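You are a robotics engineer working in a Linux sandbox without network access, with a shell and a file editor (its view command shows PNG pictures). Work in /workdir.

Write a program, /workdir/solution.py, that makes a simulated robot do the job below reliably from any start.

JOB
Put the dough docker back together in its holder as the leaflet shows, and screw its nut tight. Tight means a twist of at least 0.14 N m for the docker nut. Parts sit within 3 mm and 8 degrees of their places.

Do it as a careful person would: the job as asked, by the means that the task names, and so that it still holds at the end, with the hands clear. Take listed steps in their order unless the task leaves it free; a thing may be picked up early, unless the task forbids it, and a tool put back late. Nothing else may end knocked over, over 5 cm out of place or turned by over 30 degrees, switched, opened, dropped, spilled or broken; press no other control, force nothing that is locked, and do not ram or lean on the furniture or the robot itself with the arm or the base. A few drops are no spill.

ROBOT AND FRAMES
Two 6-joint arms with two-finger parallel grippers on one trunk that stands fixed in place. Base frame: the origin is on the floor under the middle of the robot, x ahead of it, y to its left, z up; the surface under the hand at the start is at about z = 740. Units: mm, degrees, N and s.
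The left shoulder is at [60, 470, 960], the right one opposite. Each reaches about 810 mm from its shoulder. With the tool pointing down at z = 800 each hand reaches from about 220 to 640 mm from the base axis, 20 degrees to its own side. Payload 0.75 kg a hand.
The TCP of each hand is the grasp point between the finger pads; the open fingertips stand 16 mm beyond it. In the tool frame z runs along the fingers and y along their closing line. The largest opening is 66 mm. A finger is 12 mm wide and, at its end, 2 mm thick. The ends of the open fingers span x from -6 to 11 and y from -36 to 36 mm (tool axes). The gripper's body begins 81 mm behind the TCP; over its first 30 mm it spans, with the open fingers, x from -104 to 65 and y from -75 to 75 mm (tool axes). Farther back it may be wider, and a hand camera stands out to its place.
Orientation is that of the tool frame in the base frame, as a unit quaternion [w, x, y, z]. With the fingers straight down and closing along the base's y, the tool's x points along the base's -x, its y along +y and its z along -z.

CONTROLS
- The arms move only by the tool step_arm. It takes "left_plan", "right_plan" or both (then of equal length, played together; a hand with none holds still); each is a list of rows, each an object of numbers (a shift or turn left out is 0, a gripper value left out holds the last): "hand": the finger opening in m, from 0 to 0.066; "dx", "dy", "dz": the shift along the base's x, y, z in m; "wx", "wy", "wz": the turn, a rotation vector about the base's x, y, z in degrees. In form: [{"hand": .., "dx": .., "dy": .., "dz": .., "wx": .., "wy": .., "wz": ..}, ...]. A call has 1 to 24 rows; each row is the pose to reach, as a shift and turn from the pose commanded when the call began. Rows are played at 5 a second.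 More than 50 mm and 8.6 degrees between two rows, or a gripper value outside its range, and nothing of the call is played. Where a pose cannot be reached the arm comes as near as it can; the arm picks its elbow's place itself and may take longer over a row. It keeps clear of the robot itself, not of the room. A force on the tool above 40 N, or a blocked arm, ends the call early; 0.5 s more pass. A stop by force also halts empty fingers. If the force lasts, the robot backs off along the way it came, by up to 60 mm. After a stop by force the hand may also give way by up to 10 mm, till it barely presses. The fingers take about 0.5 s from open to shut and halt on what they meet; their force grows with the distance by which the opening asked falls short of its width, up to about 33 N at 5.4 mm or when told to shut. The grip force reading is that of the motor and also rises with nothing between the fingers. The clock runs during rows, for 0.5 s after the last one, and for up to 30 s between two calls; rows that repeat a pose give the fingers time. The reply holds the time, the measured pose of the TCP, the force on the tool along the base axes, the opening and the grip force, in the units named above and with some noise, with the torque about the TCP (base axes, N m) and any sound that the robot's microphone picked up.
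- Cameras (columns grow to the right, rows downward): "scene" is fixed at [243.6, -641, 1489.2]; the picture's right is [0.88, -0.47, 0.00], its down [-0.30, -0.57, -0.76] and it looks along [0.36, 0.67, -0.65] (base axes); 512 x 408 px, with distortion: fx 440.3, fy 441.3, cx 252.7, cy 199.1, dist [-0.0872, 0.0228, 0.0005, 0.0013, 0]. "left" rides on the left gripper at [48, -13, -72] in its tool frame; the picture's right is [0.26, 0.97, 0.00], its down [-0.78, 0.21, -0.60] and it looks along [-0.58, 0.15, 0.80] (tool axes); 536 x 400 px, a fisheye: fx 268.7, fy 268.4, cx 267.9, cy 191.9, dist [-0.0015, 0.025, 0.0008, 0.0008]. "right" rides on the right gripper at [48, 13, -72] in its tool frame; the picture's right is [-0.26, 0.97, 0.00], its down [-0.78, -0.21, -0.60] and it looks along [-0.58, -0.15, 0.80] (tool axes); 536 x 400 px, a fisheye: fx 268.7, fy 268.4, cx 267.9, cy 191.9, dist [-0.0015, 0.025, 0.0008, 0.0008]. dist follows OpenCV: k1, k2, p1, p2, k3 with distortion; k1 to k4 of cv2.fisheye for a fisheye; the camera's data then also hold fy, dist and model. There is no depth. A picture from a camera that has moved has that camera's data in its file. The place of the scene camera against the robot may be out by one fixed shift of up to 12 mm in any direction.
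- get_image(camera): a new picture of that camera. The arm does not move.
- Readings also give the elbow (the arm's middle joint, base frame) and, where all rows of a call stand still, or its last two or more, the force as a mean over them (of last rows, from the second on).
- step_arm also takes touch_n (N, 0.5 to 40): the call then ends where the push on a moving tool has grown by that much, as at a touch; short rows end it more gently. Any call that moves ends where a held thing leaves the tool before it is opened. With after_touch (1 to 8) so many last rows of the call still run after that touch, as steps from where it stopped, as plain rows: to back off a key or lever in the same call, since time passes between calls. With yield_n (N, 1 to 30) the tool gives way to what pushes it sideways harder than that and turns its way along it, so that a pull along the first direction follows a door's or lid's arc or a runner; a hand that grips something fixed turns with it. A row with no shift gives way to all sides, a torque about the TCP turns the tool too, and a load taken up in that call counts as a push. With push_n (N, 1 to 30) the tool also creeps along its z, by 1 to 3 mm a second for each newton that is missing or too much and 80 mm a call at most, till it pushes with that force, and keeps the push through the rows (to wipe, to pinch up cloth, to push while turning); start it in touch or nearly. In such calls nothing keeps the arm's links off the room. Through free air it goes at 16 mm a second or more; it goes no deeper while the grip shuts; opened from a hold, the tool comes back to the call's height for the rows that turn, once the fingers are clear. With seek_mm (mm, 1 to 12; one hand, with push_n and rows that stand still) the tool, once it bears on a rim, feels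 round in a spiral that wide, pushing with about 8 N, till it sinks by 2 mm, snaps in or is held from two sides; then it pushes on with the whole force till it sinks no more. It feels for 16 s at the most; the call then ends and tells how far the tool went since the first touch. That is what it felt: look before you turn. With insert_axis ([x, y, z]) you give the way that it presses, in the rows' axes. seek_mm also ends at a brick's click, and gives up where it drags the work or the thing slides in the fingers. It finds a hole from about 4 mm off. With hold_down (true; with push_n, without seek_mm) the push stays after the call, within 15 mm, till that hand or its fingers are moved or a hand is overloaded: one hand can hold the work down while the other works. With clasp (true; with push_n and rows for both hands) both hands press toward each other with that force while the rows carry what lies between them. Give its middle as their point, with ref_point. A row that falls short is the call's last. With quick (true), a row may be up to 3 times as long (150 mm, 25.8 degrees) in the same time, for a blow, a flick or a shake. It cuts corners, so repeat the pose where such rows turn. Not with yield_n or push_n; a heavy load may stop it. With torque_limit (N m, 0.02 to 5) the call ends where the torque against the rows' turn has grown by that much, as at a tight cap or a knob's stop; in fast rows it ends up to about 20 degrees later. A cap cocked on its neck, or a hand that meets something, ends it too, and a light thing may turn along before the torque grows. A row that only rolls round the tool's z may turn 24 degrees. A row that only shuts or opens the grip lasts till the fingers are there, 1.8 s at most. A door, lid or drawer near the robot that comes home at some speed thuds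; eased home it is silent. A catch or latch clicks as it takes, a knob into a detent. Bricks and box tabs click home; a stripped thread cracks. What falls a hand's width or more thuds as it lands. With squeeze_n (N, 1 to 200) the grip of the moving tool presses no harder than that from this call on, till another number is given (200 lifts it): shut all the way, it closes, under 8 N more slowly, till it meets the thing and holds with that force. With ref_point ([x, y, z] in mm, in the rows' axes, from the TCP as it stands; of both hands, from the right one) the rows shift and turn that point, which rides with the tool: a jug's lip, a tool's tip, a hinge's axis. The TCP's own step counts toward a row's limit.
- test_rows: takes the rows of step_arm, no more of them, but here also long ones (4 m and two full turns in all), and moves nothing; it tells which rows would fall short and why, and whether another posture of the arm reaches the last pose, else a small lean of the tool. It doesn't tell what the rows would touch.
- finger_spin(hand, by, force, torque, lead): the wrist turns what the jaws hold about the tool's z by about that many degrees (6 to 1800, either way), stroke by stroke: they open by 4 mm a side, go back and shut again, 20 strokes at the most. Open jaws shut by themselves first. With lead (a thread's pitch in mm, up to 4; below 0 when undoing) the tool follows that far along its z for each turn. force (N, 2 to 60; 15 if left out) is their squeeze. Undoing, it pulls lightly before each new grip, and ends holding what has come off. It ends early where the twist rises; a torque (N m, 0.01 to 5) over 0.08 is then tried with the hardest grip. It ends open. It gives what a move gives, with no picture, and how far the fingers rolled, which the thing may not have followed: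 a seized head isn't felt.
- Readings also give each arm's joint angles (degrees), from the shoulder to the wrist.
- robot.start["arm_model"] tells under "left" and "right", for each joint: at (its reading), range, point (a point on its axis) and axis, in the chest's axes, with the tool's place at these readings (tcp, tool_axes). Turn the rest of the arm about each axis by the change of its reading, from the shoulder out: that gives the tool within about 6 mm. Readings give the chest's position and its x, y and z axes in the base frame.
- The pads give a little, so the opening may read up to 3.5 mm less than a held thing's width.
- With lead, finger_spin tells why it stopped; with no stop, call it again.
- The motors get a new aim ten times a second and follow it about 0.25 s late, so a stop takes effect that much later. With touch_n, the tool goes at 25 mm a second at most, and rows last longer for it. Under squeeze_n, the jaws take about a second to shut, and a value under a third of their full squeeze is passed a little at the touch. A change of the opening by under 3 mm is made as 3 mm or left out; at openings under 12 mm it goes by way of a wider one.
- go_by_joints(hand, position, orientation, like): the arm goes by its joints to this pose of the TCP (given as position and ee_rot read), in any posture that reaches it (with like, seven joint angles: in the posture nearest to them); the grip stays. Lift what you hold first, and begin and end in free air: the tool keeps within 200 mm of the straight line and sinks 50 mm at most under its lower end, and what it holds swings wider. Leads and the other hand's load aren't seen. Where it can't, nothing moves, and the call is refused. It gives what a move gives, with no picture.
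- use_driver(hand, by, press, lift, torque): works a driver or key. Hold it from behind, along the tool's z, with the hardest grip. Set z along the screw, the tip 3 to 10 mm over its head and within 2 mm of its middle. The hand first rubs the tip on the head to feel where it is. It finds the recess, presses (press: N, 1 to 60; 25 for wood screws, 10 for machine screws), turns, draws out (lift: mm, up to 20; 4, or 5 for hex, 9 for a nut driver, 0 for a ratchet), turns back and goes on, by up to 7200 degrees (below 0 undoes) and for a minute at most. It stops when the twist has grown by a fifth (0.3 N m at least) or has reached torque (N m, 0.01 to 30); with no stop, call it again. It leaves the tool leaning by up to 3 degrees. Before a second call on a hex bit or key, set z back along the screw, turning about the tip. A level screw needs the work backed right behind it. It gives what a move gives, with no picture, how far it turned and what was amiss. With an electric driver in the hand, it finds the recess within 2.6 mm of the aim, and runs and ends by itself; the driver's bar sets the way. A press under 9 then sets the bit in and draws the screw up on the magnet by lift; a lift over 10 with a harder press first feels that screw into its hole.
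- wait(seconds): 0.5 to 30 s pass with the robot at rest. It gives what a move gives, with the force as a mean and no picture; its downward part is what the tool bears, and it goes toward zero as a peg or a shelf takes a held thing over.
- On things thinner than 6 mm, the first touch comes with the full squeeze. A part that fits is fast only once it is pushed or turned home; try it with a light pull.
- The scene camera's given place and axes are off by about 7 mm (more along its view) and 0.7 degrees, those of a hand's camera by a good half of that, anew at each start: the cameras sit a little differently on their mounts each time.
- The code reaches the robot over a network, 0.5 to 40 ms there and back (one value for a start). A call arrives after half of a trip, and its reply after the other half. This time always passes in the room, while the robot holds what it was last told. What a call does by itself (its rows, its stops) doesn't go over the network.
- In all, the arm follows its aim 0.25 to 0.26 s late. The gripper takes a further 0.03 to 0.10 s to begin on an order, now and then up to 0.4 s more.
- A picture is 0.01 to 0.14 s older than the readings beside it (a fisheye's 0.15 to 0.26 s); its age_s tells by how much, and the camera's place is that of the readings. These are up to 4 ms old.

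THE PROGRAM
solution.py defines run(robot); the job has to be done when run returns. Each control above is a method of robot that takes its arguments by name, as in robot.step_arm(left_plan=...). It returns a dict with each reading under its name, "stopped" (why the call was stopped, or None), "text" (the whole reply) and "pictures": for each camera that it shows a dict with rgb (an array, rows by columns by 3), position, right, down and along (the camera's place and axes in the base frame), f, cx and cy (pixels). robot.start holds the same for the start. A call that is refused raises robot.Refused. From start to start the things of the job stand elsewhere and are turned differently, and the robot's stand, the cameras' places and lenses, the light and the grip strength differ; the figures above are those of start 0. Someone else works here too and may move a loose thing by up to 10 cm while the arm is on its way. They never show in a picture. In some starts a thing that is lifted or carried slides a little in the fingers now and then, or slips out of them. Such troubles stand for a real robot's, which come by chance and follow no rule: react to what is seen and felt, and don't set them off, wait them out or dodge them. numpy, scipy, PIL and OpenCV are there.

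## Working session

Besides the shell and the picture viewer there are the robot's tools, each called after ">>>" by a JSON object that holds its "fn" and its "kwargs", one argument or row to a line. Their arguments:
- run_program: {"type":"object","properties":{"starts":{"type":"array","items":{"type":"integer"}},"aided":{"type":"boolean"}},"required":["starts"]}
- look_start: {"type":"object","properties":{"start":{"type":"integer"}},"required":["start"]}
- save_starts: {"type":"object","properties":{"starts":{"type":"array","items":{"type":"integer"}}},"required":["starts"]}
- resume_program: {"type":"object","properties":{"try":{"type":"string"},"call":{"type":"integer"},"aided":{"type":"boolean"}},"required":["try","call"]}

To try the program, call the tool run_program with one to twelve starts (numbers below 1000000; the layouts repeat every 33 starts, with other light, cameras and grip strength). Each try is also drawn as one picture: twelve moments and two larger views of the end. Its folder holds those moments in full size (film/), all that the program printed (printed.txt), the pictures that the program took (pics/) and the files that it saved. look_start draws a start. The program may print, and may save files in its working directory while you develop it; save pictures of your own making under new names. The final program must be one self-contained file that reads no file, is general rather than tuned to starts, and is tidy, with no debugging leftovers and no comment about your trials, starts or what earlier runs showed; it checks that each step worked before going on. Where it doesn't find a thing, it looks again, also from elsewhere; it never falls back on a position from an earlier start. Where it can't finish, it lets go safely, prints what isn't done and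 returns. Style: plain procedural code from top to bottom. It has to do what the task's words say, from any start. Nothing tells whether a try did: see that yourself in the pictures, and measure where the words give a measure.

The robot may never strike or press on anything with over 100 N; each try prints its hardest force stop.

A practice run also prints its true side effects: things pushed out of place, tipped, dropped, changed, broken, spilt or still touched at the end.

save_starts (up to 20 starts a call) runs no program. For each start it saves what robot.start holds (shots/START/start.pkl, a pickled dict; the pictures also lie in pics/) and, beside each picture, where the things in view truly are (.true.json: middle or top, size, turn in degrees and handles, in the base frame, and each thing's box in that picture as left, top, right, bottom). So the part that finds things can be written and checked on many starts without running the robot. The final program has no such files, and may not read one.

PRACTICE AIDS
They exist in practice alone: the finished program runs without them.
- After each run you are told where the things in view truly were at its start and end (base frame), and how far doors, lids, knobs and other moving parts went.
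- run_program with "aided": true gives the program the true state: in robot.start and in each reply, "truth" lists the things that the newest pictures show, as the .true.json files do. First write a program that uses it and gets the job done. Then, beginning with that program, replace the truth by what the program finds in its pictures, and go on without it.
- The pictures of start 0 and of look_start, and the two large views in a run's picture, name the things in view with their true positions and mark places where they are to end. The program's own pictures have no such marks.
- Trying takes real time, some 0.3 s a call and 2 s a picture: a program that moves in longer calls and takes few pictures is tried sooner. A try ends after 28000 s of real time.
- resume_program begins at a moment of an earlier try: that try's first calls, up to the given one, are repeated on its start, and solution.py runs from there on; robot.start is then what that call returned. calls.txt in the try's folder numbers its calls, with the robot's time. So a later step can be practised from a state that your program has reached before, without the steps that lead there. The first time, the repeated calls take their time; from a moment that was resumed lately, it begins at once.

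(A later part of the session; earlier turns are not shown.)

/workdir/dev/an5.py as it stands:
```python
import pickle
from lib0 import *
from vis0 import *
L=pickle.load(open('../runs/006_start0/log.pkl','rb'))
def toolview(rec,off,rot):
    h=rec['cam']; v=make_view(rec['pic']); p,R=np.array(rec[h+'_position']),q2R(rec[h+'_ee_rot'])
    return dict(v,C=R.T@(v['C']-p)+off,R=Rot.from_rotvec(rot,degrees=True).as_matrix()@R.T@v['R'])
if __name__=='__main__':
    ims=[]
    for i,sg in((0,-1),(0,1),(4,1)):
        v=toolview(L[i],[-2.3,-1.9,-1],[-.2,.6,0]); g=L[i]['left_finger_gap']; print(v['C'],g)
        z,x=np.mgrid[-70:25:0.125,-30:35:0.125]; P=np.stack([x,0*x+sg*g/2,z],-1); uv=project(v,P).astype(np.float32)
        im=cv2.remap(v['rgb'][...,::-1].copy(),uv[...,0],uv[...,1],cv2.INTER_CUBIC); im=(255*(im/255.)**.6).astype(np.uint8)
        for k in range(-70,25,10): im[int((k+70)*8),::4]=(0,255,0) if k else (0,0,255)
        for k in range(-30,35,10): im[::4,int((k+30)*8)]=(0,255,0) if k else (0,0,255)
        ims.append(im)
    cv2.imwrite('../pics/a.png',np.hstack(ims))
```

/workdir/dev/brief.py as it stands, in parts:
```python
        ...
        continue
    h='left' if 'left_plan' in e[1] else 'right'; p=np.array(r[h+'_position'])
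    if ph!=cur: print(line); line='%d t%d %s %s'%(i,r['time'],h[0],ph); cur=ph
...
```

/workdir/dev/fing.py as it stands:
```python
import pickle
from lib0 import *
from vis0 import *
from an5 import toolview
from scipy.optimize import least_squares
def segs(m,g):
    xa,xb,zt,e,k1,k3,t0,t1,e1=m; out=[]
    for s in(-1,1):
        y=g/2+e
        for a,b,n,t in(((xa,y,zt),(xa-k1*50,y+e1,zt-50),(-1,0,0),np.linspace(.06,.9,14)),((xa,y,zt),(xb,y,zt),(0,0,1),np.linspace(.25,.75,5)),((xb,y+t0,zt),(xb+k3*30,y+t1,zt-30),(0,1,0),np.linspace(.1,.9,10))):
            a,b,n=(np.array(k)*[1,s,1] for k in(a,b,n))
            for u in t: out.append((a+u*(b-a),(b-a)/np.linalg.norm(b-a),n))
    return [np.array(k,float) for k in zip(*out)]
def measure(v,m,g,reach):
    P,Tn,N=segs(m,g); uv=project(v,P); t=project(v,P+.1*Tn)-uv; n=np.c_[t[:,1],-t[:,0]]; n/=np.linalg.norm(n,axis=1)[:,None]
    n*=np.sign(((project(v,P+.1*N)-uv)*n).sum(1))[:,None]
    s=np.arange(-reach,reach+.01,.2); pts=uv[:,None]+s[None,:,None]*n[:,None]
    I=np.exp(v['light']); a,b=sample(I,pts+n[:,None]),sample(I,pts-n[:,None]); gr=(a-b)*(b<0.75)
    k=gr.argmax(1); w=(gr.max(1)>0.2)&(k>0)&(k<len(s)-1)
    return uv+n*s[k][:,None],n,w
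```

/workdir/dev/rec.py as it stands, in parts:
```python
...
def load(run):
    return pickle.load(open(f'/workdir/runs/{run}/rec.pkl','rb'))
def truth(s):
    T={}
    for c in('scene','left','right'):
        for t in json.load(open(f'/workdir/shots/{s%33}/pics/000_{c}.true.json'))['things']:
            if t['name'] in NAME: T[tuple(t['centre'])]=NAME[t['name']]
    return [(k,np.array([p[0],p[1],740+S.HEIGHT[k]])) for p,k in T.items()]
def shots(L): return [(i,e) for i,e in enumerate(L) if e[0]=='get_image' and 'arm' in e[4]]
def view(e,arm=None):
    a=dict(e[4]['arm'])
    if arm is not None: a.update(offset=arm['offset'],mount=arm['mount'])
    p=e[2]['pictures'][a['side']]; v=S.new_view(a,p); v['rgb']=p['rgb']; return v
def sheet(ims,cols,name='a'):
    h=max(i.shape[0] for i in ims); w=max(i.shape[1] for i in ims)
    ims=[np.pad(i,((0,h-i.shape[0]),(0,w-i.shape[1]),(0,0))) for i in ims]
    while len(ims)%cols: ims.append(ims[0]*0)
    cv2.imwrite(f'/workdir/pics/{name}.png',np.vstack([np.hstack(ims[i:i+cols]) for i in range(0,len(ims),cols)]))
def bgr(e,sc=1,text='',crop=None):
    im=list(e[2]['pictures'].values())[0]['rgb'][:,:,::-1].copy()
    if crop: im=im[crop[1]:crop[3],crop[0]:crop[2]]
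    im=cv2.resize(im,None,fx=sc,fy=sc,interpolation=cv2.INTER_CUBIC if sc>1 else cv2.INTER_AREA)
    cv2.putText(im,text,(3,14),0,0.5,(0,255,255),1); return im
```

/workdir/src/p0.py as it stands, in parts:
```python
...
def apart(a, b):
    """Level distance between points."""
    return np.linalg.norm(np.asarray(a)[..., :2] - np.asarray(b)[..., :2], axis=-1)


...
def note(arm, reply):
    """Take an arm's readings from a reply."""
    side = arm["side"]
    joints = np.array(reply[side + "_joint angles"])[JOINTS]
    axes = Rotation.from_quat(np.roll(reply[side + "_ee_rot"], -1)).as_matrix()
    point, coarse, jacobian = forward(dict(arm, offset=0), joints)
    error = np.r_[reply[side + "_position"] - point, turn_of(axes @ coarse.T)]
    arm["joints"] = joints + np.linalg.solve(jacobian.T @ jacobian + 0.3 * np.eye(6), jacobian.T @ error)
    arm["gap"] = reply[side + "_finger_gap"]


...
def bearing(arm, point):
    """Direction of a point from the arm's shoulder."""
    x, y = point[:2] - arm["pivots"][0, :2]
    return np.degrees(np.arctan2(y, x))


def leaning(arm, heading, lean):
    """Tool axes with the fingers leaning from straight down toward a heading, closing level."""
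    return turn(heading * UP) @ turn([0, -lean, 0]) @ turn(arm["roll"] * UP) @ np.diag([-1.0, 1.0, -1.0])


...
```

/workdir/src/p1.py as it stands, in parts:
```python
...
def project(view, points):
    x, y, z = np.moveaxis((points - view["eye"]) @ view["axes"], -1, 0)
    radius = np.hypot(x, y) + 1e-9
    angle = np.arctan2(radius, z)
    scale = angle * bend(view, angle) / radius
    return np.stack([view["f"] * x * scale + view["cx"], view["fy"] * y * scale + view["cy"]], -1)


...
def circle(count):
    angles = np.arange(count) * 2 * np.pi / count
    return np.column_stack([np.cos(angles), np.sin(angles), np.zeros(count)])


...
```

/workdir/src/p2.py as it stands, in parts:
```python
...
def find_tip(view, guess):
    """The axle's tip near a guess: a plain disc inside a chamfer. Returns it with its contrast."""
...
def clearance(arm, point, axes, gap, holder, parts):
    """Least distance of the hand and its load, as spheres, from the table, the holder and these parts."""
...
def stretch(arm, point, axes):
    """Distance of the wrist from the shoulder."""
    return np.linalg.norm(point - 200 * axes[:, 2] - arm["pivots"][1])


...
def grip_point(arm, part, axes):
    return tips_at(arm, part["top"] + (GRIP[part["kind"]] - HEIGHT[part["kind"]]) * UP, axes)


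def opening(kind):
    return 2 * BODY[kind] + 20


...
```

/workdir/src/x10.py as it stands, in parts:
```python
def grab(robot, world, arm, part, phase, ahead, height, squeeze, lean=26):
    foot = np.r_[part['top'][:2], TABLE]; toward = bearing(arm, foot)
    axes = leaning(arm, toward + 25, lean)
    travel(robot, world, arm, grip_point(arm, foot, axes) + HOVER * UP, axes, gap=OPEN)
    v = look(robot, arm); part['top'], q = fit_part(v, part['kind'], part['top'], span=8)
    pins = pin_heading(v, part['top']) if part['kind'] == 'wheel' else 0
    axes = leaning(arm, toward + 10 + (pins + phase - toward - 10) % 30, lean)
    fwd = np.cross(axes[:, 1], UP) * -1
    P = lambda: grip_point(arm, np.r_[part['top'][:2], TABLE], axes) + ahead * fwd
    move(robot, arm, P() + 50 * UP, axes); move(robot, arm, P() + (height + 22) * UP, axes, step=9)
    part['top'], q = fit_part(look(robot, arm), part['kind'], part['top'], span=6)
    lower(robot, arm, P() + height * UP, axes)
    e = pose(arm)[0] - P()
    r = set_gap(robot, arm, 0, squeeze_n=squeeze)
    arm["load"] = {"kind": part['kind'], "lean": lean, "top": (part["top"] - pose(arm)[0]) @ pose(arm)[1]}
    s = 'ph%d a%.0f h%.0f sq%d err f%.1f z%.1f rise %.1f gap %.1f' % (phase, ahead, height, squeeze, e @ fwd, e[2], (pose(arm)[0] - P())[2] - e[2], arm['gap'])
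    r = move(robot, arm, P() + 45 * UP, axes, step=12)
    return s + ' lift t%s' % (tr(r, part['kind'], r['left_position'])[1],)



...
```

View /workdir/pics/a.png

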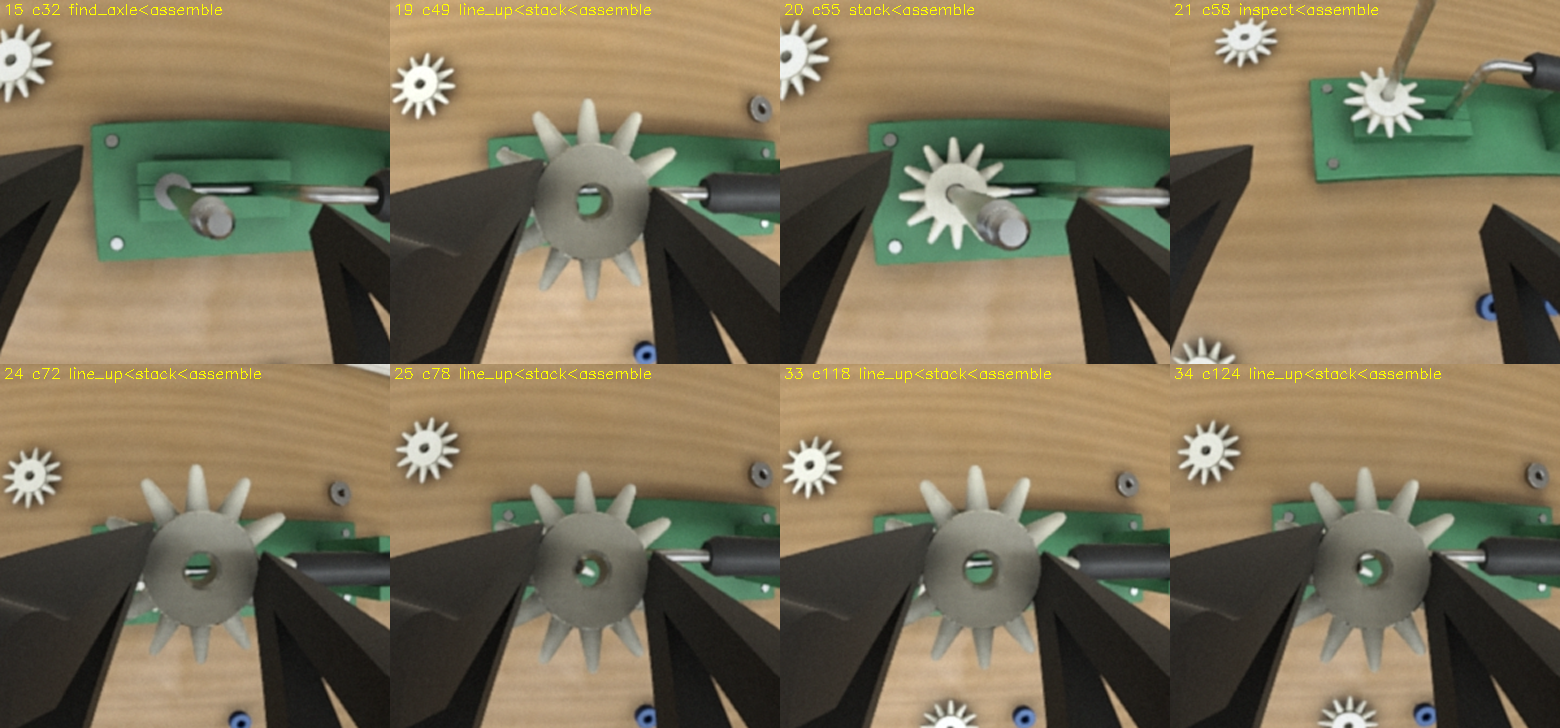

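```bash
cd /workdir/dev; cat > an23.py <<'E'
from rec import *
ims=[]
for s in (0,1,2,4,5,6,7,8,9,10,11,12):
    st,L,D=load(f'021_start{s}')
    w=D['world']; out=[]
    for k,(i,e) in enumerate(shots(L)):
        if e[3] in('look<look<stack<assemble','look<look<find_axle<assemble'):
            v=view(e)
            if v['tool'][2]>925: continue
            t,c=S.find_tip(v,w['holder']['axle'])
            out.append('%d:(%.1f,%.1f)%.2f'%(k,*(t-w['holder']['axle'])[:2],c))
            if s in (5,12) and len(out)<7:
                p=S.project(v,t); im=bgr(e,4,f'{s}:{k}',(int(p[0])-45,int(p[1])-45,int(p[0])+45,int(p[1])+45))
                for q in S.project(v,t+S.circle(16)*2.1): cv2.circle(im,tuple(((q-p.astype(int)+45+0.5)*4).astype(int)),1,(0,0,255),-1)
                ims.append(im)
    print(s,' '.join(out))
sheet(ims,6)
E
python3 an23.py
```

```text
0 14:(-0.5,-1.0)0.33 19:(-0.1,-1.1)0.41 24:(0.1,-0.9)0.41 29:(-0.3,-0.9)0.37 34:(-2.3,-0.8)0.37 39:(-0.2,-0.9)0.34 47:(0.1,-1.0)0.32 52:(-0.4,-0.5)0.31 60:(-0.0,-0.8)0.38 65:(-0.1,-0.5)0.30 73:(0.2,-0.6)0.24
1 14:(-0.7,0.0)0.29 19:(-0.4,0.3)0.35 24:(-0.6,0.2)0.32 29:(-0.7,0.3)0.35 34:(-1.0,0.4)0.38 39:(-0.6,0.6)0.29 47:(-1.0,0.6)0.35 52:(-0.7,0.4)0.34
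2 14:(-0.4,0.1)0.41 19:(-0.6,0.6)0.33 24:(-2.6,0.4)0.33 34:(-0.2,0.6)0.36 39:(-0.3,1.1)0.39 44:(-0.2,0.8)0.36 52:(-0.6,0.4)0.41 57:(-0.4,0.4)0.28 65:(-0.3,0.0)0.39 81:(-0.6,0.4)0.31
4 14:(-0.3,-0.8)0.36 19:(0.0,-0.1)0.38 24:(-1.4,0.1)0.36 29:(0.1,-0.1)0.34 34:(-0.3,0.1)0.37 39:(0.0,-0.4)0.34 47:(0.2,0.2)0.32 52:(-0.1,-0.2)0.32 60:(-0.1,-0.4)0.37 65:(0.0,-0.4)0.32 76:(0.1,-0.4)0.33
5 14:(-0.8,0.0)0.34 19:(-1.2,-0.2)0.34 24:(-1.3,-0.1)0.42 29:(-1.4,0.4)0.33 34:(-3.9,0.3)0.42 39:(-0.9,0.4)0.36 47:(-0.8,0.4)0.18 52:(-1.2,0.3)0.36 60:(-0.8,0.1)0.29 65:(2.4,1.6)0.23 90:(-1.2,0.1)0.13
6 14:(-1.8,-1.2)0.40 19:(-1.4,-0.7)0.39 27:(-3.8,-1.1)0.39 32:(-1.4,-1.0)0.37 40:(-1.6,-0.9)0.40 45:(-1.6,-0.5)0.37 53:(-1.8,-0.9)0.35 58:(-1.8,-0.8)0.37 66:(-1.4,-0.8)0.40 71:(-1.7,-0.8)0.28 79:(-1.6,-0.7)0.31
7 14:(-1.6,-0.9)0.41 19:(-1.2,-0.1)0.41 24:(-3.6,-0.6)0.41 29:(-1.5,-0.4)0.36 34:(-1.7,-0.4)0.42 39:(-1.5,-0.2)0.36 47:(-1.7,0.0)0.44 52:(-1.4,-0.1)0.42 60:(-2.1,-0.2)0.42 65:(-1.2,0.0)0.27 90:(-1.3,0.4)0.16
8 14:(-2.3,1.0)0.40 19:(-2.2,1.1)0.35 24:(-3.3,1.1)0.38 29:(-2.1,1.1)0.39 34:(-1.8,1.8)0.33 39:(-2.0,1.4)0.39 47:(-2.2,1.1)0.40 52:(-1.9,1.2)0.29 60:(-1.6,1.3)0.40 65:(-2.1,1.6)0.20 73:(-2.0,1.3)0.24
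9 14:(-0.1,0.7)0.40 19:(-0.1,0.7)0.39 24:(-2.1,0.5)0.30 29:(0.1,0.9)0.34 34:(-0.4,0.9)0.36 39:(0.1,1.0)0.37 47:(0.1,0.7)0.36 58:(-0.2,0.8)0.33 66:(-0.4,1.2)0.34 71:(-0.1,0.6)0.19 79:(0.2,1.0)0.22
10 14:(-0.3,0.3)0.34 22:(0.3,0.1)0.31 27:(-1.1,0.4)0.40 32:(0.1,0.6)0.35 37:(-1.6,0.8)0.27 48:(0.4,0.5)0.35 53:(0.1,0.5)0.34 61:(0.2,0.6)0.32 66:(0.5,0.9)0.12 74:(0.2,0.3)0.29
11 14:(-0.1,0.0)0.35 19:(-0.1,0.2)0.38 24:(-1.8,0.0)0.37 29:(0.1,0.1)0.39 34:(-0.2,0.1)0.33 39:(-0.2,0.2)0.35 47:(-0.4,0.1)0.33 52:(0.0,0.4)0.36 60:(-0.2,0.2)0.37 65:(-0.2,0.5)0.02 73:(-0.2,0.4)0.20
12 15:(-4.3,3.7)0.39 20:(-4.3,3.0)0.35 35:(-4.1,3.2)0.29 41:(-4.3,2.8)0.32 47:(-4.1,3.1)0.29
```

View /workdir/pics/a.png

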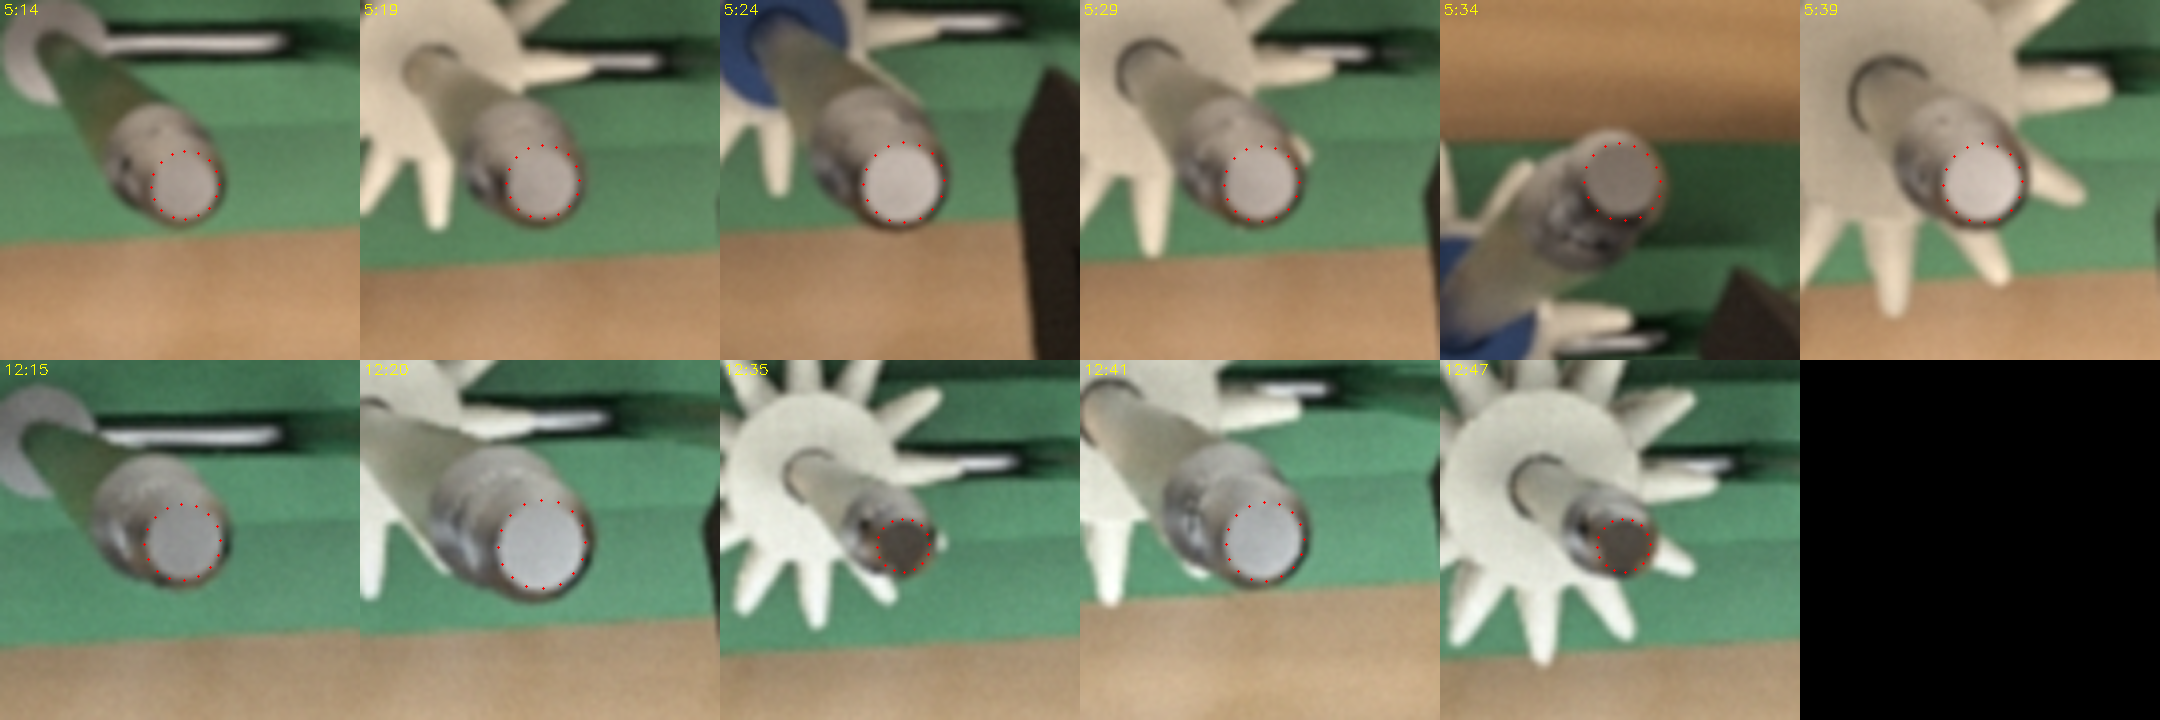

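```bash
cd /workdir/dev; cat > an24.py <<'E'
from rec import *
rows=[]
for s in (0,1,2,4,5,6,7,8,9,10,11):
    st,L,D=load(f'021_start{s}')
    w=D['world']; out=[]
    for k,(i,e) in enumerate(shots(L)):
        if e[3] in('look<look<stack<assemble','look<look<find_axle<assemble'):
            v=view(e)
            if v['tool'][2]>925: continue
            t,c=S.find_tip(v,w['holder']['axle'])
            z=v['tool_axes'][:,2]; lean=np.degrees(np.arccos(-z[2]))
            d=t-v['eye']
            out.append((k,lean,*(t-w['holder']['axle'])[:2],c,*d,v['joints'][4],v['joints'][1]))
    o=np.array(out); m=np.median(o[:,2:4],0)
    for r in o:
        if abs(r[1]-26)>1.5 or np.abs(r[2:4]-m).max()>0.8 or r[0]==14: print(s,'k%d lean %.0f d(%.1f,%.1f) c%.2f eye->tip'%(r[0],r[1],*(r[2:4]-m),r[4]),r[5:])
E
python3 an24.py
```

```text
0 k14 lean 26 d(-0.4,-0.1) c0.33 eye->tip [ -6.4 -14.8 -63.5  59.4  46.6]
0 k24 lean 35 d(0.2,0.0) c0.41 eye->tip [  8.  -16.6 -57.1  44.2  42. ]
0 k34 lean 40 d(-2.2,0.1) c0.37 eye->tip [ 16.5 -19.1 -50.   36.8  40.1]
1 k14 lean 26 d(-0.0,-0.3) c0.29 eye->tip [ -5.7 -17.6 -71.8  58.2  46. ]
1 k34 lean 29 d(-0.3,0.0) c0.38 eye->tip [  0.7 -16.5 -69.   51.9  43.9]
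2 k14 lean 26 d(0.0,-0.4) c0.41 eye->tip [ -8.4 -10.3 -62.4  55.6  45.5]
2 k24 lean 26 d(-2.2,0.0) c0.33 eye->tip [ -9.   -9.1 -59.6  55.   45.4]
2 k57 lean 29 d(0.0,-0.1) c0.28 eye->tip [ -1.7  -9.5 -55.3  49.3  43.7]
4 k14 lean 25 d(-0.3,-0.6) c0.36 eye->tip [ -4.8 -12.9 -62.9  59.2  46.9]
4 k24 lean 26 d(-1.4,0.3) c0.36 eye->tip [ -4.8 -11.7 -55.   57.4  47. ]
4 k34 lean 40 d(-0.3,0.2) c0.37 eye->tip [ 19.3 -17.8 -53.9  35.7  39.6]
5 k14 lean 26 d(0.4,-0.3) c0.34 eye->tip [-12.4 -10.9 -63.7  61.7  48.6]
5 k34 lean 40 d(-2.7,0.0) c0.42 eye->tip [ 12.  -14.9 -53.9  38.3  40.9]
5 k65 lean 26 d(3.6,1.2) c0.23 eye->tip [ -7.9  -6.9 -77.5  63.6  48.1]
6 k14 lean 26 d(-0.1,-0.4) c0.40 eye->tip [-10.3 -12.8 -72.5  60.2  47.2]
6 k27 lean 26 d(-2.2,-0.2) c0.39 eye->tip [-10.4 -10.1 -60.8  58.4  47.9]
7 k14 lean 26 d(-0.1,-0.7) c0.41 eye->tip [-11.1 -14.7 -72.7  59.6  47.1]
7 k24 lean 26 d(-2.1,-0.4) c0.41 eye->tip [-10.5 -12.5 -66.9  58.6  47.2]
7 k65 lean 29 d(0.3,0.2) c0.27 eye->tip [ -2.6 -13.9 -87.2  56.1  44. ]
8 k14 lean 26 d(-0.2,-0.2) c0.40 eye->tip [-12.5 -11.6 -74.   58.4  47.1]
8 k24 lean 29 d(-1.2,-0.2) c0.38 eye->tip [ -2.5 -14.  -67.1  50.4  43.9]
8 k34 lean 40 d(0.3,0.5) c0.33 eye->tip [ 19.3 -18.6 -63.2  34.5  39.3]
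9 k14 lean 26 d(0.0,-0.1) c0.40 eye->tip [ -7.4 -11.7 -60.2  52.4  43.7]
9 k24 lean 26 d(-2.0,-0.3) c0.30 eye->tip [ -8.6 -11.9 -60.4  51.5  43.4]
10 k14 lean 25 d(-0.5,-0.2) c0.34 eye->tip [ -8.9 -13.2 -66.4  55.8  44.3]
10 k27 lean 26 d(-1.3,-0.1) c0.40 eye->tip [-10.2 -12.3 -60.2  54.7  44.7]
10 k37 lean 26 d(-1.8,0.2) c0.27 eye->tip [ -9.3 -12.7 -64.5  54.6  44. ]
10 k48 lean 29 d(0.2,0.0) c0.35 eye->tip [ -1.4 -15.3 -66.3  49.2  41.8]
10 k53 lean 29 d(-0.0,0.0) c0.34 eye->tip [  0.3 -13.6 -60.2  48.9  42. ]
11 k14 lean 26 d(0.1,-0.2) c0.35 eye->tip [ -5.5 -11.7 -65.1  56.8  45. ]
11 k24 lean 26 d(-1.6,-0.2) c0.37 eye->tip [ -6.3 -11.5 -57.1  55.8  45.4]
```

```bash
cd /workdir/dev; cat > drops.py <<'E'
from rec import *
import glob
for run in sys.argv[1:]:
    st,L,D=load(run)
    for i,e in enumerate(L):
        r=e[2]
        if e[0]!='get_image' and r.get('stopped') and 'left the tool' in r['stopped']:
            h='left' if 'left_plan' in e[1] else 'right'
            # things off-upright or newly placed in following truths
            print(run,i,'t%d'%r['time'],h,e[3].replace('follow<','').replace('<assemble',''),np.array(r[h+'_position']),'gap %.1f'%r[h+'_finger_gap'], r['text'].split('heard: ')[1].split('\n')[0] if 'heard' in r['text'] else '')
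E
python3 drops.py 020_start3 021_start{0,1,2,4,5,6,7,8,9,10,11,12}; python3 - <<'E'
import sys; sys.path.insert(0,'/workdir/dev')
from rec import *
st,L,D=load('021_start5')
print(L[100][2]['text']); print(L[100][2]['truth'][0])
E
```

```text
021_start2 90 t144 left travel<stack [482.6 146.  966.8] gap 0.0 
021_start4 270 t454 right move<pick<fetch [ 583.9 -180.8  795.5] gap 5.2 
021_start5 309 t512 left travel<stack [472.6  59.  875.3] gap 0.0 
021_start5 342 t558 left move<pick<fetch [467.6 -22.9 801.3] gap 0.0 
021_start7 315 t516 left travel<stack [491.1  69.5 897.1] gap 0.0 
021_start9 196 t320 left move<pick<fetch [464.9 258.2 818.1] gap 0.0 
021_start9 208 t335 left move<pick<fetch [340.2 286.2 812.5] gap 0.0 
021_start10 139 t225 left travel<stack [534.4 100.2 971.8] gap 0.0 thud
021_start10 150 t244 left travel<stack [558.9  84.6 967.4] gap 0.0 
taken
{'name': 'pin wheel', 'centre': [570.0, 80.0, 789.0], 'size': [57.0, 57.0, 14.0], 'yaw': -90.0, 'tilt': 0, 'foot_top_z': [782.0, 796.0]}
```

```bash
cd /workdir/dev; for s in 2 5 9; do echo == $s; python3 brief.py 021_start$s | grep -v "inspect\|park" | sed 's/\[[^]]*\]//g' | cut -c1-170 | tail -n +4; done
```

```text
== 2
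34 t56 l pick P16 P17 gap29.2 w(371,201,748)t0
45 t73 l stack P18   rel w(570,81,789)t0 HEARD(thud) P19
57 t93 l pick P21 P22 gap21.1 s(396,-83,747)t0
66 t107 l stack P23   rel s(569,81,802)t1 P24
77 t125 l pick P26 P27 gap29.2 w(548,235,747)t0
90 t144 l stack STOP90( the held thing left t)
93 t150 l pick P29
95 t151 l fetch P30
97 t153 l pick P31 P32 gap29.2 w(587,333,747)t1
105 t167 l stack P33   rel w(570,81,815)t0 P34
117 t185 l pick P36 P37 gap20.7 s(480,41,746)t0
128 t203 l stack P38   rel s(570,81,828)t0 P39
140 t222 l pick P41 P42 gap29.2 w(502,175,747)t179
149 t236 l stack P43   rel w(570,81,841)t180 P44
164 t262 r pick P46 P47 gap21.1 s(633,-271,746)t0
173 t278 r set_down rel s(422,15,746)t0 P48
188 t305 l pick P49 P50 gap20.7 s(423,16,746)t0
197 t319 l stack P51   rel s(570,80,854)t0 P52
211 t342 l pick P54 P55 gap29.2 w(685,230,747)t1
224 t363 l stack P56   rel w(570,80,867)t0 P57
239 t389 r pick P59 P60 gap20.7 s(486,-136,746)t0
248 t402 r set_down rel s(422,16,746)t0 P61
258 t423 l pick P62 P63 gap20.7 s(424,18,747)t1
267 t437 l stack P64   rel s(570,79,879)t0 P65
280 t458 r search P67 P68 P69 P70 P71 P72 P73 P74 P75 P76 P77
302 t487 l pick P78 P79 gap29.2 w(376,372,748)t1
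310 t501 l stack P80   rel w(570,80,892)t0 P81
== 5
34 t55 l pick P16 P17 gap29.2 w(380,171,747)t0
42 t68 l stack P18   rel w(570,80,789)t0 HEARD(thud) P19
55 t89 l pick P21 P22 gap20.9 s(424,-61,746)t0
64 t103 l stack P23   rel s(570,80,802)t0 P24
78 t125 l pick P26 P27 gap29.2 w(620,205,747)t0
87 t140 l stack P28   rel w(570,80,815)t0 P29
99 t160 l pick P31 P32 gap20.5 s(487,-89,746)t0
108 t175 l stack P33   rel s(569,80,828)t1 P34
120 t195 l pick P36 P37 gap29.2 w(523,274,747)t0
130 t211 l stack P38   rel w(571,80,841)t0 P39
144 t235 r pick P41 P42 gap20.9 s(510,-270,746)t0
154 t251 r set_down rel s(418,24,746)t0 P43
167 t275 l pick P44 P45 gap20.5 s(418,25,746)t0
176 t288 l stack P46   rel s(571,80,854)t0 P47
188 t307 l pick P49 P50 gap29.2 w(425,303,747)t1
199 t325 l stack P51   rel w(570,80,867)t0 P52
211 t346 r pick P54 P55 gap20.9 s(625,-199,746)t0
220 t362 r set_down rel s(419,26,746)t0 P56
233 t387 l pick P57 P58 gap21.2 s(419,26,746)t0
242 t400 l stack P59   rel s(570,81,879)t0 P60
253 t419 l pick P62 P63 gap29.2 w(555,363,747)t1
264 t436 l stack P64   rel w(570,80,892)t0 P65
279 t461 r pick P67 P68 gap24.1 c(707,-215,745)t0
288 t477 r set_down rel c(417,25,744)t0 P69
300 t500 l pick P70 P71 gap23.8 c(417,25,745)t0
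309 t512 l stack STOP309( the held thing left t)
312 t517 r search P73 P74 P75 P76 P77 P78 P79 P80 P81 P82 P83
334 t547 l pick P84 P85 gap23.8 c(471,-22,745)t180 STOP342( the held thing left t)
343 t559 l fetch P86
345 t560 l pick P87 P88 gap23.4 c(474,-27,745)t178
355 t577 l stack P89   rel c(570,80,904)t180 P90
369 t597 r pick P92 P93 gap26.6 n(398,-285,749)t0
378 t611 r set_down rel n(417,25,749)t0 P94
392 t636 l pick P95 P96 gap27.0 n(418,26,749)t0
401 t649 l start_nut P97  P98  P99  P100  P101  P102  P103  rel n(570,80,925)t0
436 t700 l tighten
446 t719 l follow<follow<move<assemble
== 9
34 t55 l pick P16 P17 gap29.2 w(475,174,747)t1
47 t75 l stack P18   rel w(570,80,789)t0 HEARD(thud) P19
59 t95 l pick P21 P22 gap20.7 s(381,-71,746)t0
71 t114 l stack P23   rel s(569,80,802)t1 P24
84 t134 l pick P26 P27 gap29.2 w(576,224,747)t0
95 t151 l stack P28   rel w(570,80,815)t0 P29
109 t173 l pick P31 P32 gap21.1 s(422,10,746)t0
117 t186 l stack P33   rel s(570,80,828)t0 P34
129 t207 l pick P36 P37 gap29.2 w(680,353,747)t0
137 t221 l stack P38   rel w(570,80,841)t0 P39
150 t244 r pick P41 P42 gap21.1 s(599,-232,746)t0
158 t257 r set_down rel s(420,14,746)t0 P43
167 t276 l pick P44 P45 gap20.7 s(421,15,746)t0
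176 t291 l stack P46   rel s(570,80,854)t0 P47
187 t308 l pick P49 P50 gap29.2 w(473,264,748)t1 STOP196( the held thing left t)
197 t321 l fetch P51
199 t324 l pick P52 P53 gap29.2 w(358,297,748)t2 STOP208( the held thing left t)
209 t336 l fetch P54
211 t339 l pick P55 P56 gap29.2 w(462,254,748)t0
220 t353 l stack P57   rel w(570,81,867)t0 P58
232 t374 r pick P60 P61 gap20.7 s(534,-177,746)t0
240 t386 r set_down rel s(419,17,746)t0 P62
251 t407 l pick P63 P64 gap21.1 s(419,17,746)t0
260 t421 l stack P65   rel s(570,80,879)t0 P66
274 t443 l pick P68 P69 gap29.2 w(360,299,748)t2
283 t458 l stack P70   rel w(570,80,892)t0 P71
295 t478 r pick P73 P74 gap24.1 c(661,-203,745)t0
303 t493 r set_down rel c(419,16,744)t0 P75
314 t515 l pick P76 P77 gap23.5 c(420,17,745)t0
322 t528 l stack P78   rel c(570,80,904)t0 P79
333 t545 l pick P81
335 t547 l fetch P82
337 t548 l pick P83
339 t550 l fetch P84
341 t551 l pick P85
343 t552 l fetch P86
345 t553 l pick P87
347 t555 l fetch P88
349 t556 l pick P89
351 t557 l fetch P90
353 t559 l pick P91
355 t560 l fetch P92
357 t561 l pick P93
359 t563 l fetch P94
361 t564 l pick P95
363 t565 l fetch P96
```

```bash
cd /workdir/dev; cat > an25.py <<'E'
from rec import *
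for s in range(16):
    T=truth(s); print(s,' '.join('%s(%d,%d)'%(k[0],*p[:2]) for k,p in sorted(T,key=lambda t:t[0]) if k!='wheel' and p[0]>590))
for s,near in ((1,(673,-109)),(2,(686,-126))):
    st,L,D=load(f'021_start{s}'); w=D['world']; arm=w['arms']['right']
    part=min(w['parts'],key=lambda p:S.apart(p['top'],np.array(near)))
    print(s,part['kind'],part['top'],w['holder']['middle'],[(p['kind'],p['top']) for p in w['parts']])
    toward=S.bearing(arm,part['top'])
    for roll in (0,180):
        a=dict(arm,roll=roll)
        print('roll',roll,'swing:',list(range(-30,41,5)))
        for lean in (30,34,38,41,44,47):
            row=[]
            for sw in range(-30,41,5):
                axes=S.leaning(a,toward+sw,lean); pts=S.grip_point(a,part,axes)+np.outer([0,25,60],S.UP)
                row.append('%3d/%3d'%(max(S.stretch(a,p,axes) for p in pts),min(S.clearance(a,p,axes,S.opening(part['kind']),w['holder'],[]) for p in pts)))
            print(lean,' '.join(row))
print(arm['range'],arm['pivots'])
E
python3 an25.py
```

```text
0 c(635,-178)
1 c(663,-153) n(602,-297) s(673,-109)
2 c(686,-126) s(633,-271)
3 c(619,-181)
4 s(593,-239)
5 c(707,-217) s(626,-199)
6 c(671,-201) n(624,-320)
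7 c(714,-196) n(605,-332)
8 c(643,-145)
9 c(661,-202) s(598,-232)
10 c(593,-174)
11 
12 c(645,-117) n(594,-333)
13 
14 c(592,-171) s(666,-246)
15 c(633,-230) s(664,-97)
1 spacer [ 678.9 -104.8  752. ] [574.5   3.  740. ] [('collar', array([ 665.6, -148.5,  749. ])), ('spacer', array([ 678.9, -104.8,  752. ])), ('nut', array([ 607.4, -291.1,  758. ])), ('wheel', array([591.8, 410.1, 754. ]))]
roll 0 swing: [-30, -25, -20, -15, -10, -5, 0, 5, 10, 15, 20, 25, 30, 35, 40]
30 632/-20 627/-20 623/-16 620/-13 618/-12 616/-10 616/-11 616/-13 618/-15 620/-16 623/-17 627/-12 632/ -6 637/ -5 643/ -2
34 621/-27 616/-24 611/-21 608/-19 605/-17 604/-13 603/-16 604/-18 605/-18 608/-18 611/-14 616/-10 621/ -9 628/ -7 635/ -1
38 612/-33 606/-30 601/-29 597/-28 594/-23 592/-18 591/-18 592/-18 594/-18 597/-16 601/-15 606/-14 612/-12 619/ -5 627/  1
41 605/-37 599/-36 593/-35 589/-32 585/-25 584/-18 583/-18 584/-18 585/-18 589/-18 593/-18 599/-16 605/-10 613/ -3 621/  4
44 599/-38 592/-38 586/-38 581/-32 578/-24 576/-18 575/-18 576/-18 578/-18 581/-18 586/-18 592/-15 599/ -7 607/  0 616/  8
47 593/-38 586/-38 579/-38 574/-31 571/-23 568/-18 568/-18 568/-18 571/-18 574/-18 579/-18 586/-12 593/ -4 602/  3 612/ 11
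roll 180 swing: [-30, -25, -20, -15, -10, -5, 0, 5, 10, 15, 20, 25, 30, 35, 40]
30 628/-23 623/-21 619/-17 616/-15 613/-13 612/-11 611/-15 612/-17 613/-18 616/-18 619/-15 623/ -9 628/ -8 634/ -6 640/ -2
34 618/-31 612/-27 608/-25 604/-24 601/-20 600/-17 599/-18 600/-18 601/-18 604/-18 608/-13 612/-13 618/-11 625/ -6 632/  0
38 609/-36 603/-34 597/-33 593/-31 590/-24 588/-18 588/-18 588/-18 590/-18 593/-18 597/-17 603/-16 609/-11 616/ -3 624/  4
41 602/-38 596/-38 590/-38 585/-33 582/-25 580/-18 579/-18 580/-18 582/-18 585/-18 590/-18 596/-16 602/ -8 610/  0 619/  7
44 596/-38 589/-38 583/-38 578/-31 575/-23 573/-18 572/-18 573/-18 575/-18 578/-18 583/-18 589/-12 596/ -4 605/  3 614/ 11
47 591/-38 583/-38 577/-38 572/-30 568/-21 566/-18 565/-18 566/-18 568/-18 572/-18 577/-17 583/ -9 591/ -1 600/  5 610/  5
2 collar [ 684.1 -121.3  749. ] [567.   2. 740.] [('nut', array([ 458.6, -279.9,  758. ])), ('collar', array([ 684.1, -121.3,  749. ]))]
roll 0 swing: [-30, -25, -20, -15, -10, -5, 0, 5, 10, 15, 20, 25, 30, 35, 40]
30 628/ -9 623/ -6 619/  0 616/  0 614/  3 613/  5 612/  2 613/  0 614/ -1 616/ -1 619/  1 623/  6 628/  7 633/ 10 640/ 15
34 618/-12 612/ -8 608/ -7 604/ -3 601/  0 600/  0 599/ -2 600/ -4 601/ -6 604/ -3 608/  2 612/  3 618/  6 624/ 11 631/ 17
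38 608/-19 602/-17 597/-14 593/-10 590/ -4 588/ -5 587/ -8 588/-10 590/ -8 593/ -2 597/ -1 602/  1 608/  6 615/ 13 623/ 20
41 601/-23 595/-22 589/-19 585/-13 582/ -7 580/ -9 579/-12 580/-13 582/ -7 585/ -4 589/ -3 595/  0 601/  7 609/ 15 618/ 22
44 595/-28 588/-28 582/-23 577/-16 574/-11 572/-13 571/-15 572/-13 574/ -8 577/ -8 582/ -4 588/  1 595/  9 603/ 17 613/ 18
47 590/-34 582/-33 576/-25 571/-17 567/-15 565/-17 564/-18 565/-11 567/-11 571/-10 576/ -4 582/  3 590/ 11 598/ 13 608/ 13
roll 180 swing: [-30, -25, -20, -15, -10, -5, 0, 5, 10, 15, 20, 25, 30, 35, 40]
30 624/-25 619/-22 615/-12 612/  0 610/  3 608/  1 608/  0 608/ -3 610/ -4 612/ -3 615/  1 619/  4 624/  6 630/ 10 637/ 16
34 614/-20 609/-19 604/-11 600/ -7 598/ -2 596/ -3 595/ -6 596/ -8 598/ -8 600/ -3 604/  0 609/  1 614/  6 621/ 12 628/ 19
38 605/-21 599/-20 593/-17 589/-12 586/ -6 584/ -9 584/-11 584/-13 586/ -8 589/ -4 593/ -3 599/  0 605/  7 612/ 14 621/ 22
41 599/-27 592/-26 586/-22 582/-15 578/-10 576/-13 576/-15 576/-13 578/ -7 582/ -7 586/ -4 592/  1 599/  9 607/ 17 615/ 20
44 593/-32 585/-31 579/-25 574/-16 571/-14 569/-17 568/-18 569/-11 571/-10 574/-10 579/ -4 585/  3 593/ 11 601/ 12 611/ 12
47 587/-37 580/-35 573/-26 568/-17 564/-18 562/-18 561/-18 562/-13 564/-13 568/-11 573/ -3 580/  5 587/  5 596/  5 606/  5
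[[-175.  175.]
 [-104.   70.]
 [   2.  178.]
 [-175.  175.]
 [-105.  126.]
 [-175.  175.]] [[  60.1 -470.1  912. ]
 [  60.1 -470.1  960.1]
 [ 148.5 -303.4 1200.8]
 [ 240.3 -130.2 1240.5]
 [ 286.3  -43.6 1260.3]
 [ 285.3  -45.  1155.6]]
```

```bash
cd /workdir/dev; cat > an26.py <<'E'
from rec import *
im=np.full((900,1500,3),255,np.uint8)
def px(x,y): return (int(750-y*1.6),int(880-(x-280)*1.8))
cv2.rectangle(im,px(525,-131),px(615,131),(0,150,0),1)
col={'wheel':(0,160,200),'spacer':(255,0,0),'collar':(120,120,120),'nut':(0,0,0)}
for s in range(16):
    for k,p in truth(s):
        cv2.circle(im,px(*p[:2]),6,col[k],-1 if k!='collar' else 2); cv2.putText(im,str(s),(px(*p[:2])[0]+7,px(*p[:2])[1]+4),0,0.4,col[k],1)
for x in range(300,760,100): cv2.putText(im,str(x),px(x,460),0,0.5,(0,0,255),1)
for y in range(-400,460,100): cv2.putText(im,str(y),px(285,y),0,0.5,(0,0,255),1)
cv2.imwrite('/workdir/pics/a.png',im)
E
python3 an26.py
```

```text
(no output)
```

View /workdir/pics/a.png

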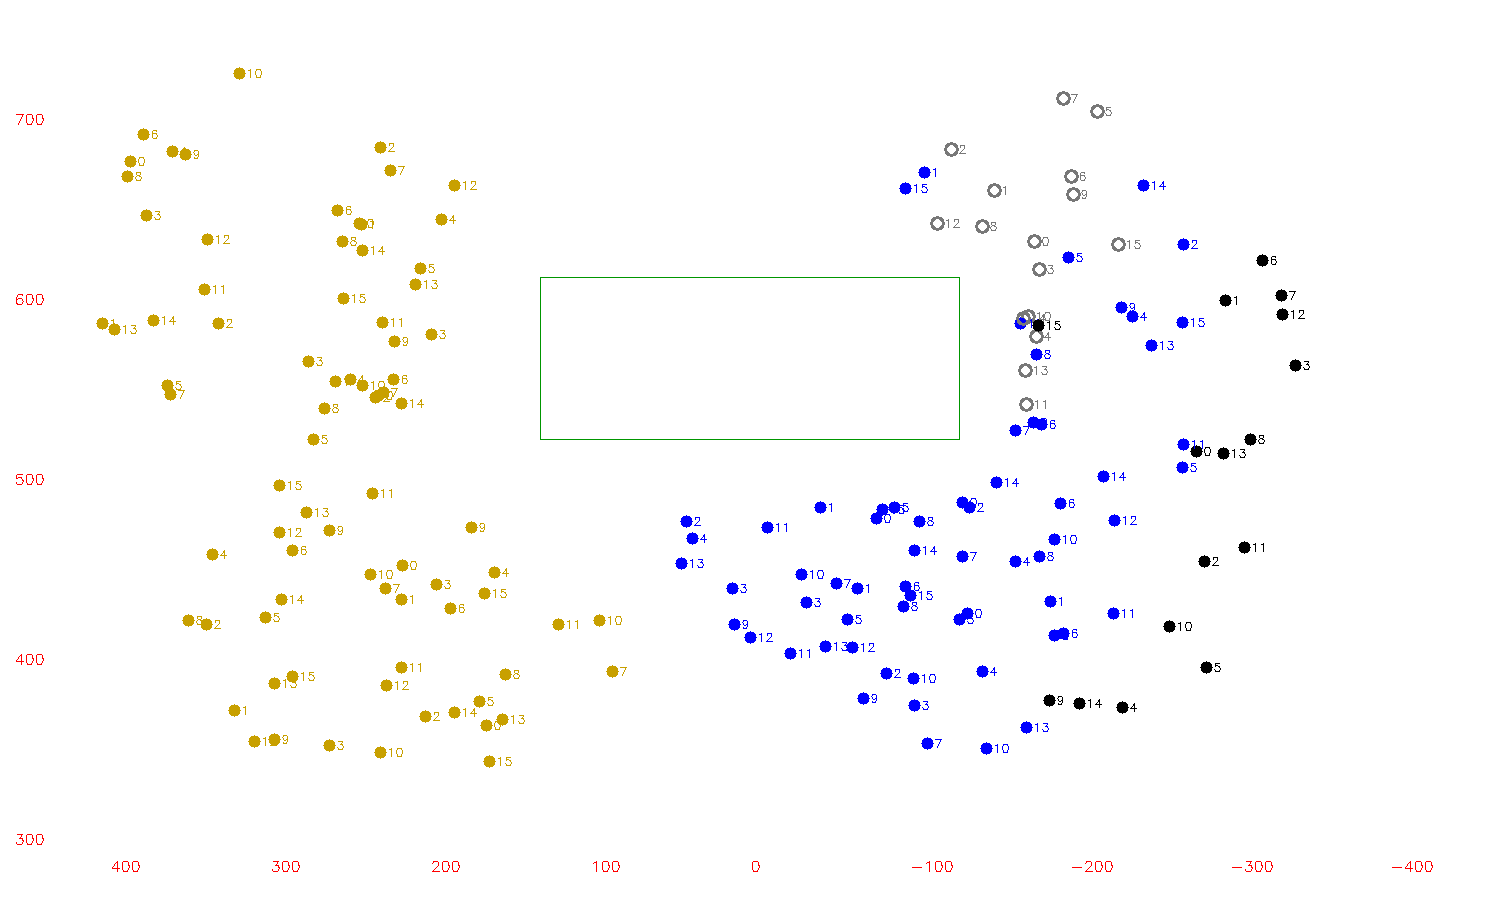

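```bash
cd /workdir/runs; ls 021_start5 021_start5/film; python3 - <<'E'
import cv2,glob,numpy as np
fs=sorted(glob.glob('/workdir/runs/021_start5/film/*'))
print([ (f.split('/')[-1],cv2.imread(f).shape) for f in fs if f.endswith(('png','jpg'))])
im=cv2.imread('/workdir/start0/pics/000_scene.png')
cv2.imwrite('/workdir/pics/a.png',cv2.resize(im[0:200,0:200],None,fx=4,fy=4,interpolation=cv2.INTER_CUBIC))
E
ls ../dev/fing.py; grep -l "scene" ../src/x*.py ../dev/e*.py
```

```text
021_start5:
calls.txt
film
film.png
pics
printed.txt
rec.pkl
solution.py

021_start5/film:
00_0s.png
01_38s.png
02_64s.png
03_98s.png
04_126s.png
05_176s.png
06_221s.png
07_313s.png
08_390s.png
09_543s.png
10_636s.png
11_722s.png
[('00_0s.png', (400, 640, 3)), ('01_38s.png', (400, 640, 3)), ('02_64s.png', (400, 640, 3)), ('03_98s.png', (400, 640, 3)), ('04_126s.png', (400, 640, 3)), ('05_176s.png', (400, 640, 3)), ('06_221s.png', (400, 640, 3)), ('07_313s.png', (400, 640, 3)), ('08_390s.png', (400, 640, 3)), ('09_543s.png', (400, 640, 3)), ('10_636s.png', (400, 640, 3)), ('11_722s.png', (400, 640, 3))]
../dev/fing.py
../dev/e1.py
```

```bash
cd /workdir/runs; python3 - <<'E'
import cv2,glob,numpy as np
fs=['021_start5/film/04_126s.png','021_start5/film/07_313s.png','021_start5/film/08_390s.png','021_start5/film/10_636s.png']
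ims=[cv2.resize(cv2.imread(f),None,fx=1.4,fy=1.4,interpolation=cv2.INTER_CUBIC) for f in fs]
cv2.imwrite('/workdir/pics/a.png',np.vstack([np.hstack(ims[:2]),np.hstack(ims[2:])]))
E
```

```text
(no output)
```

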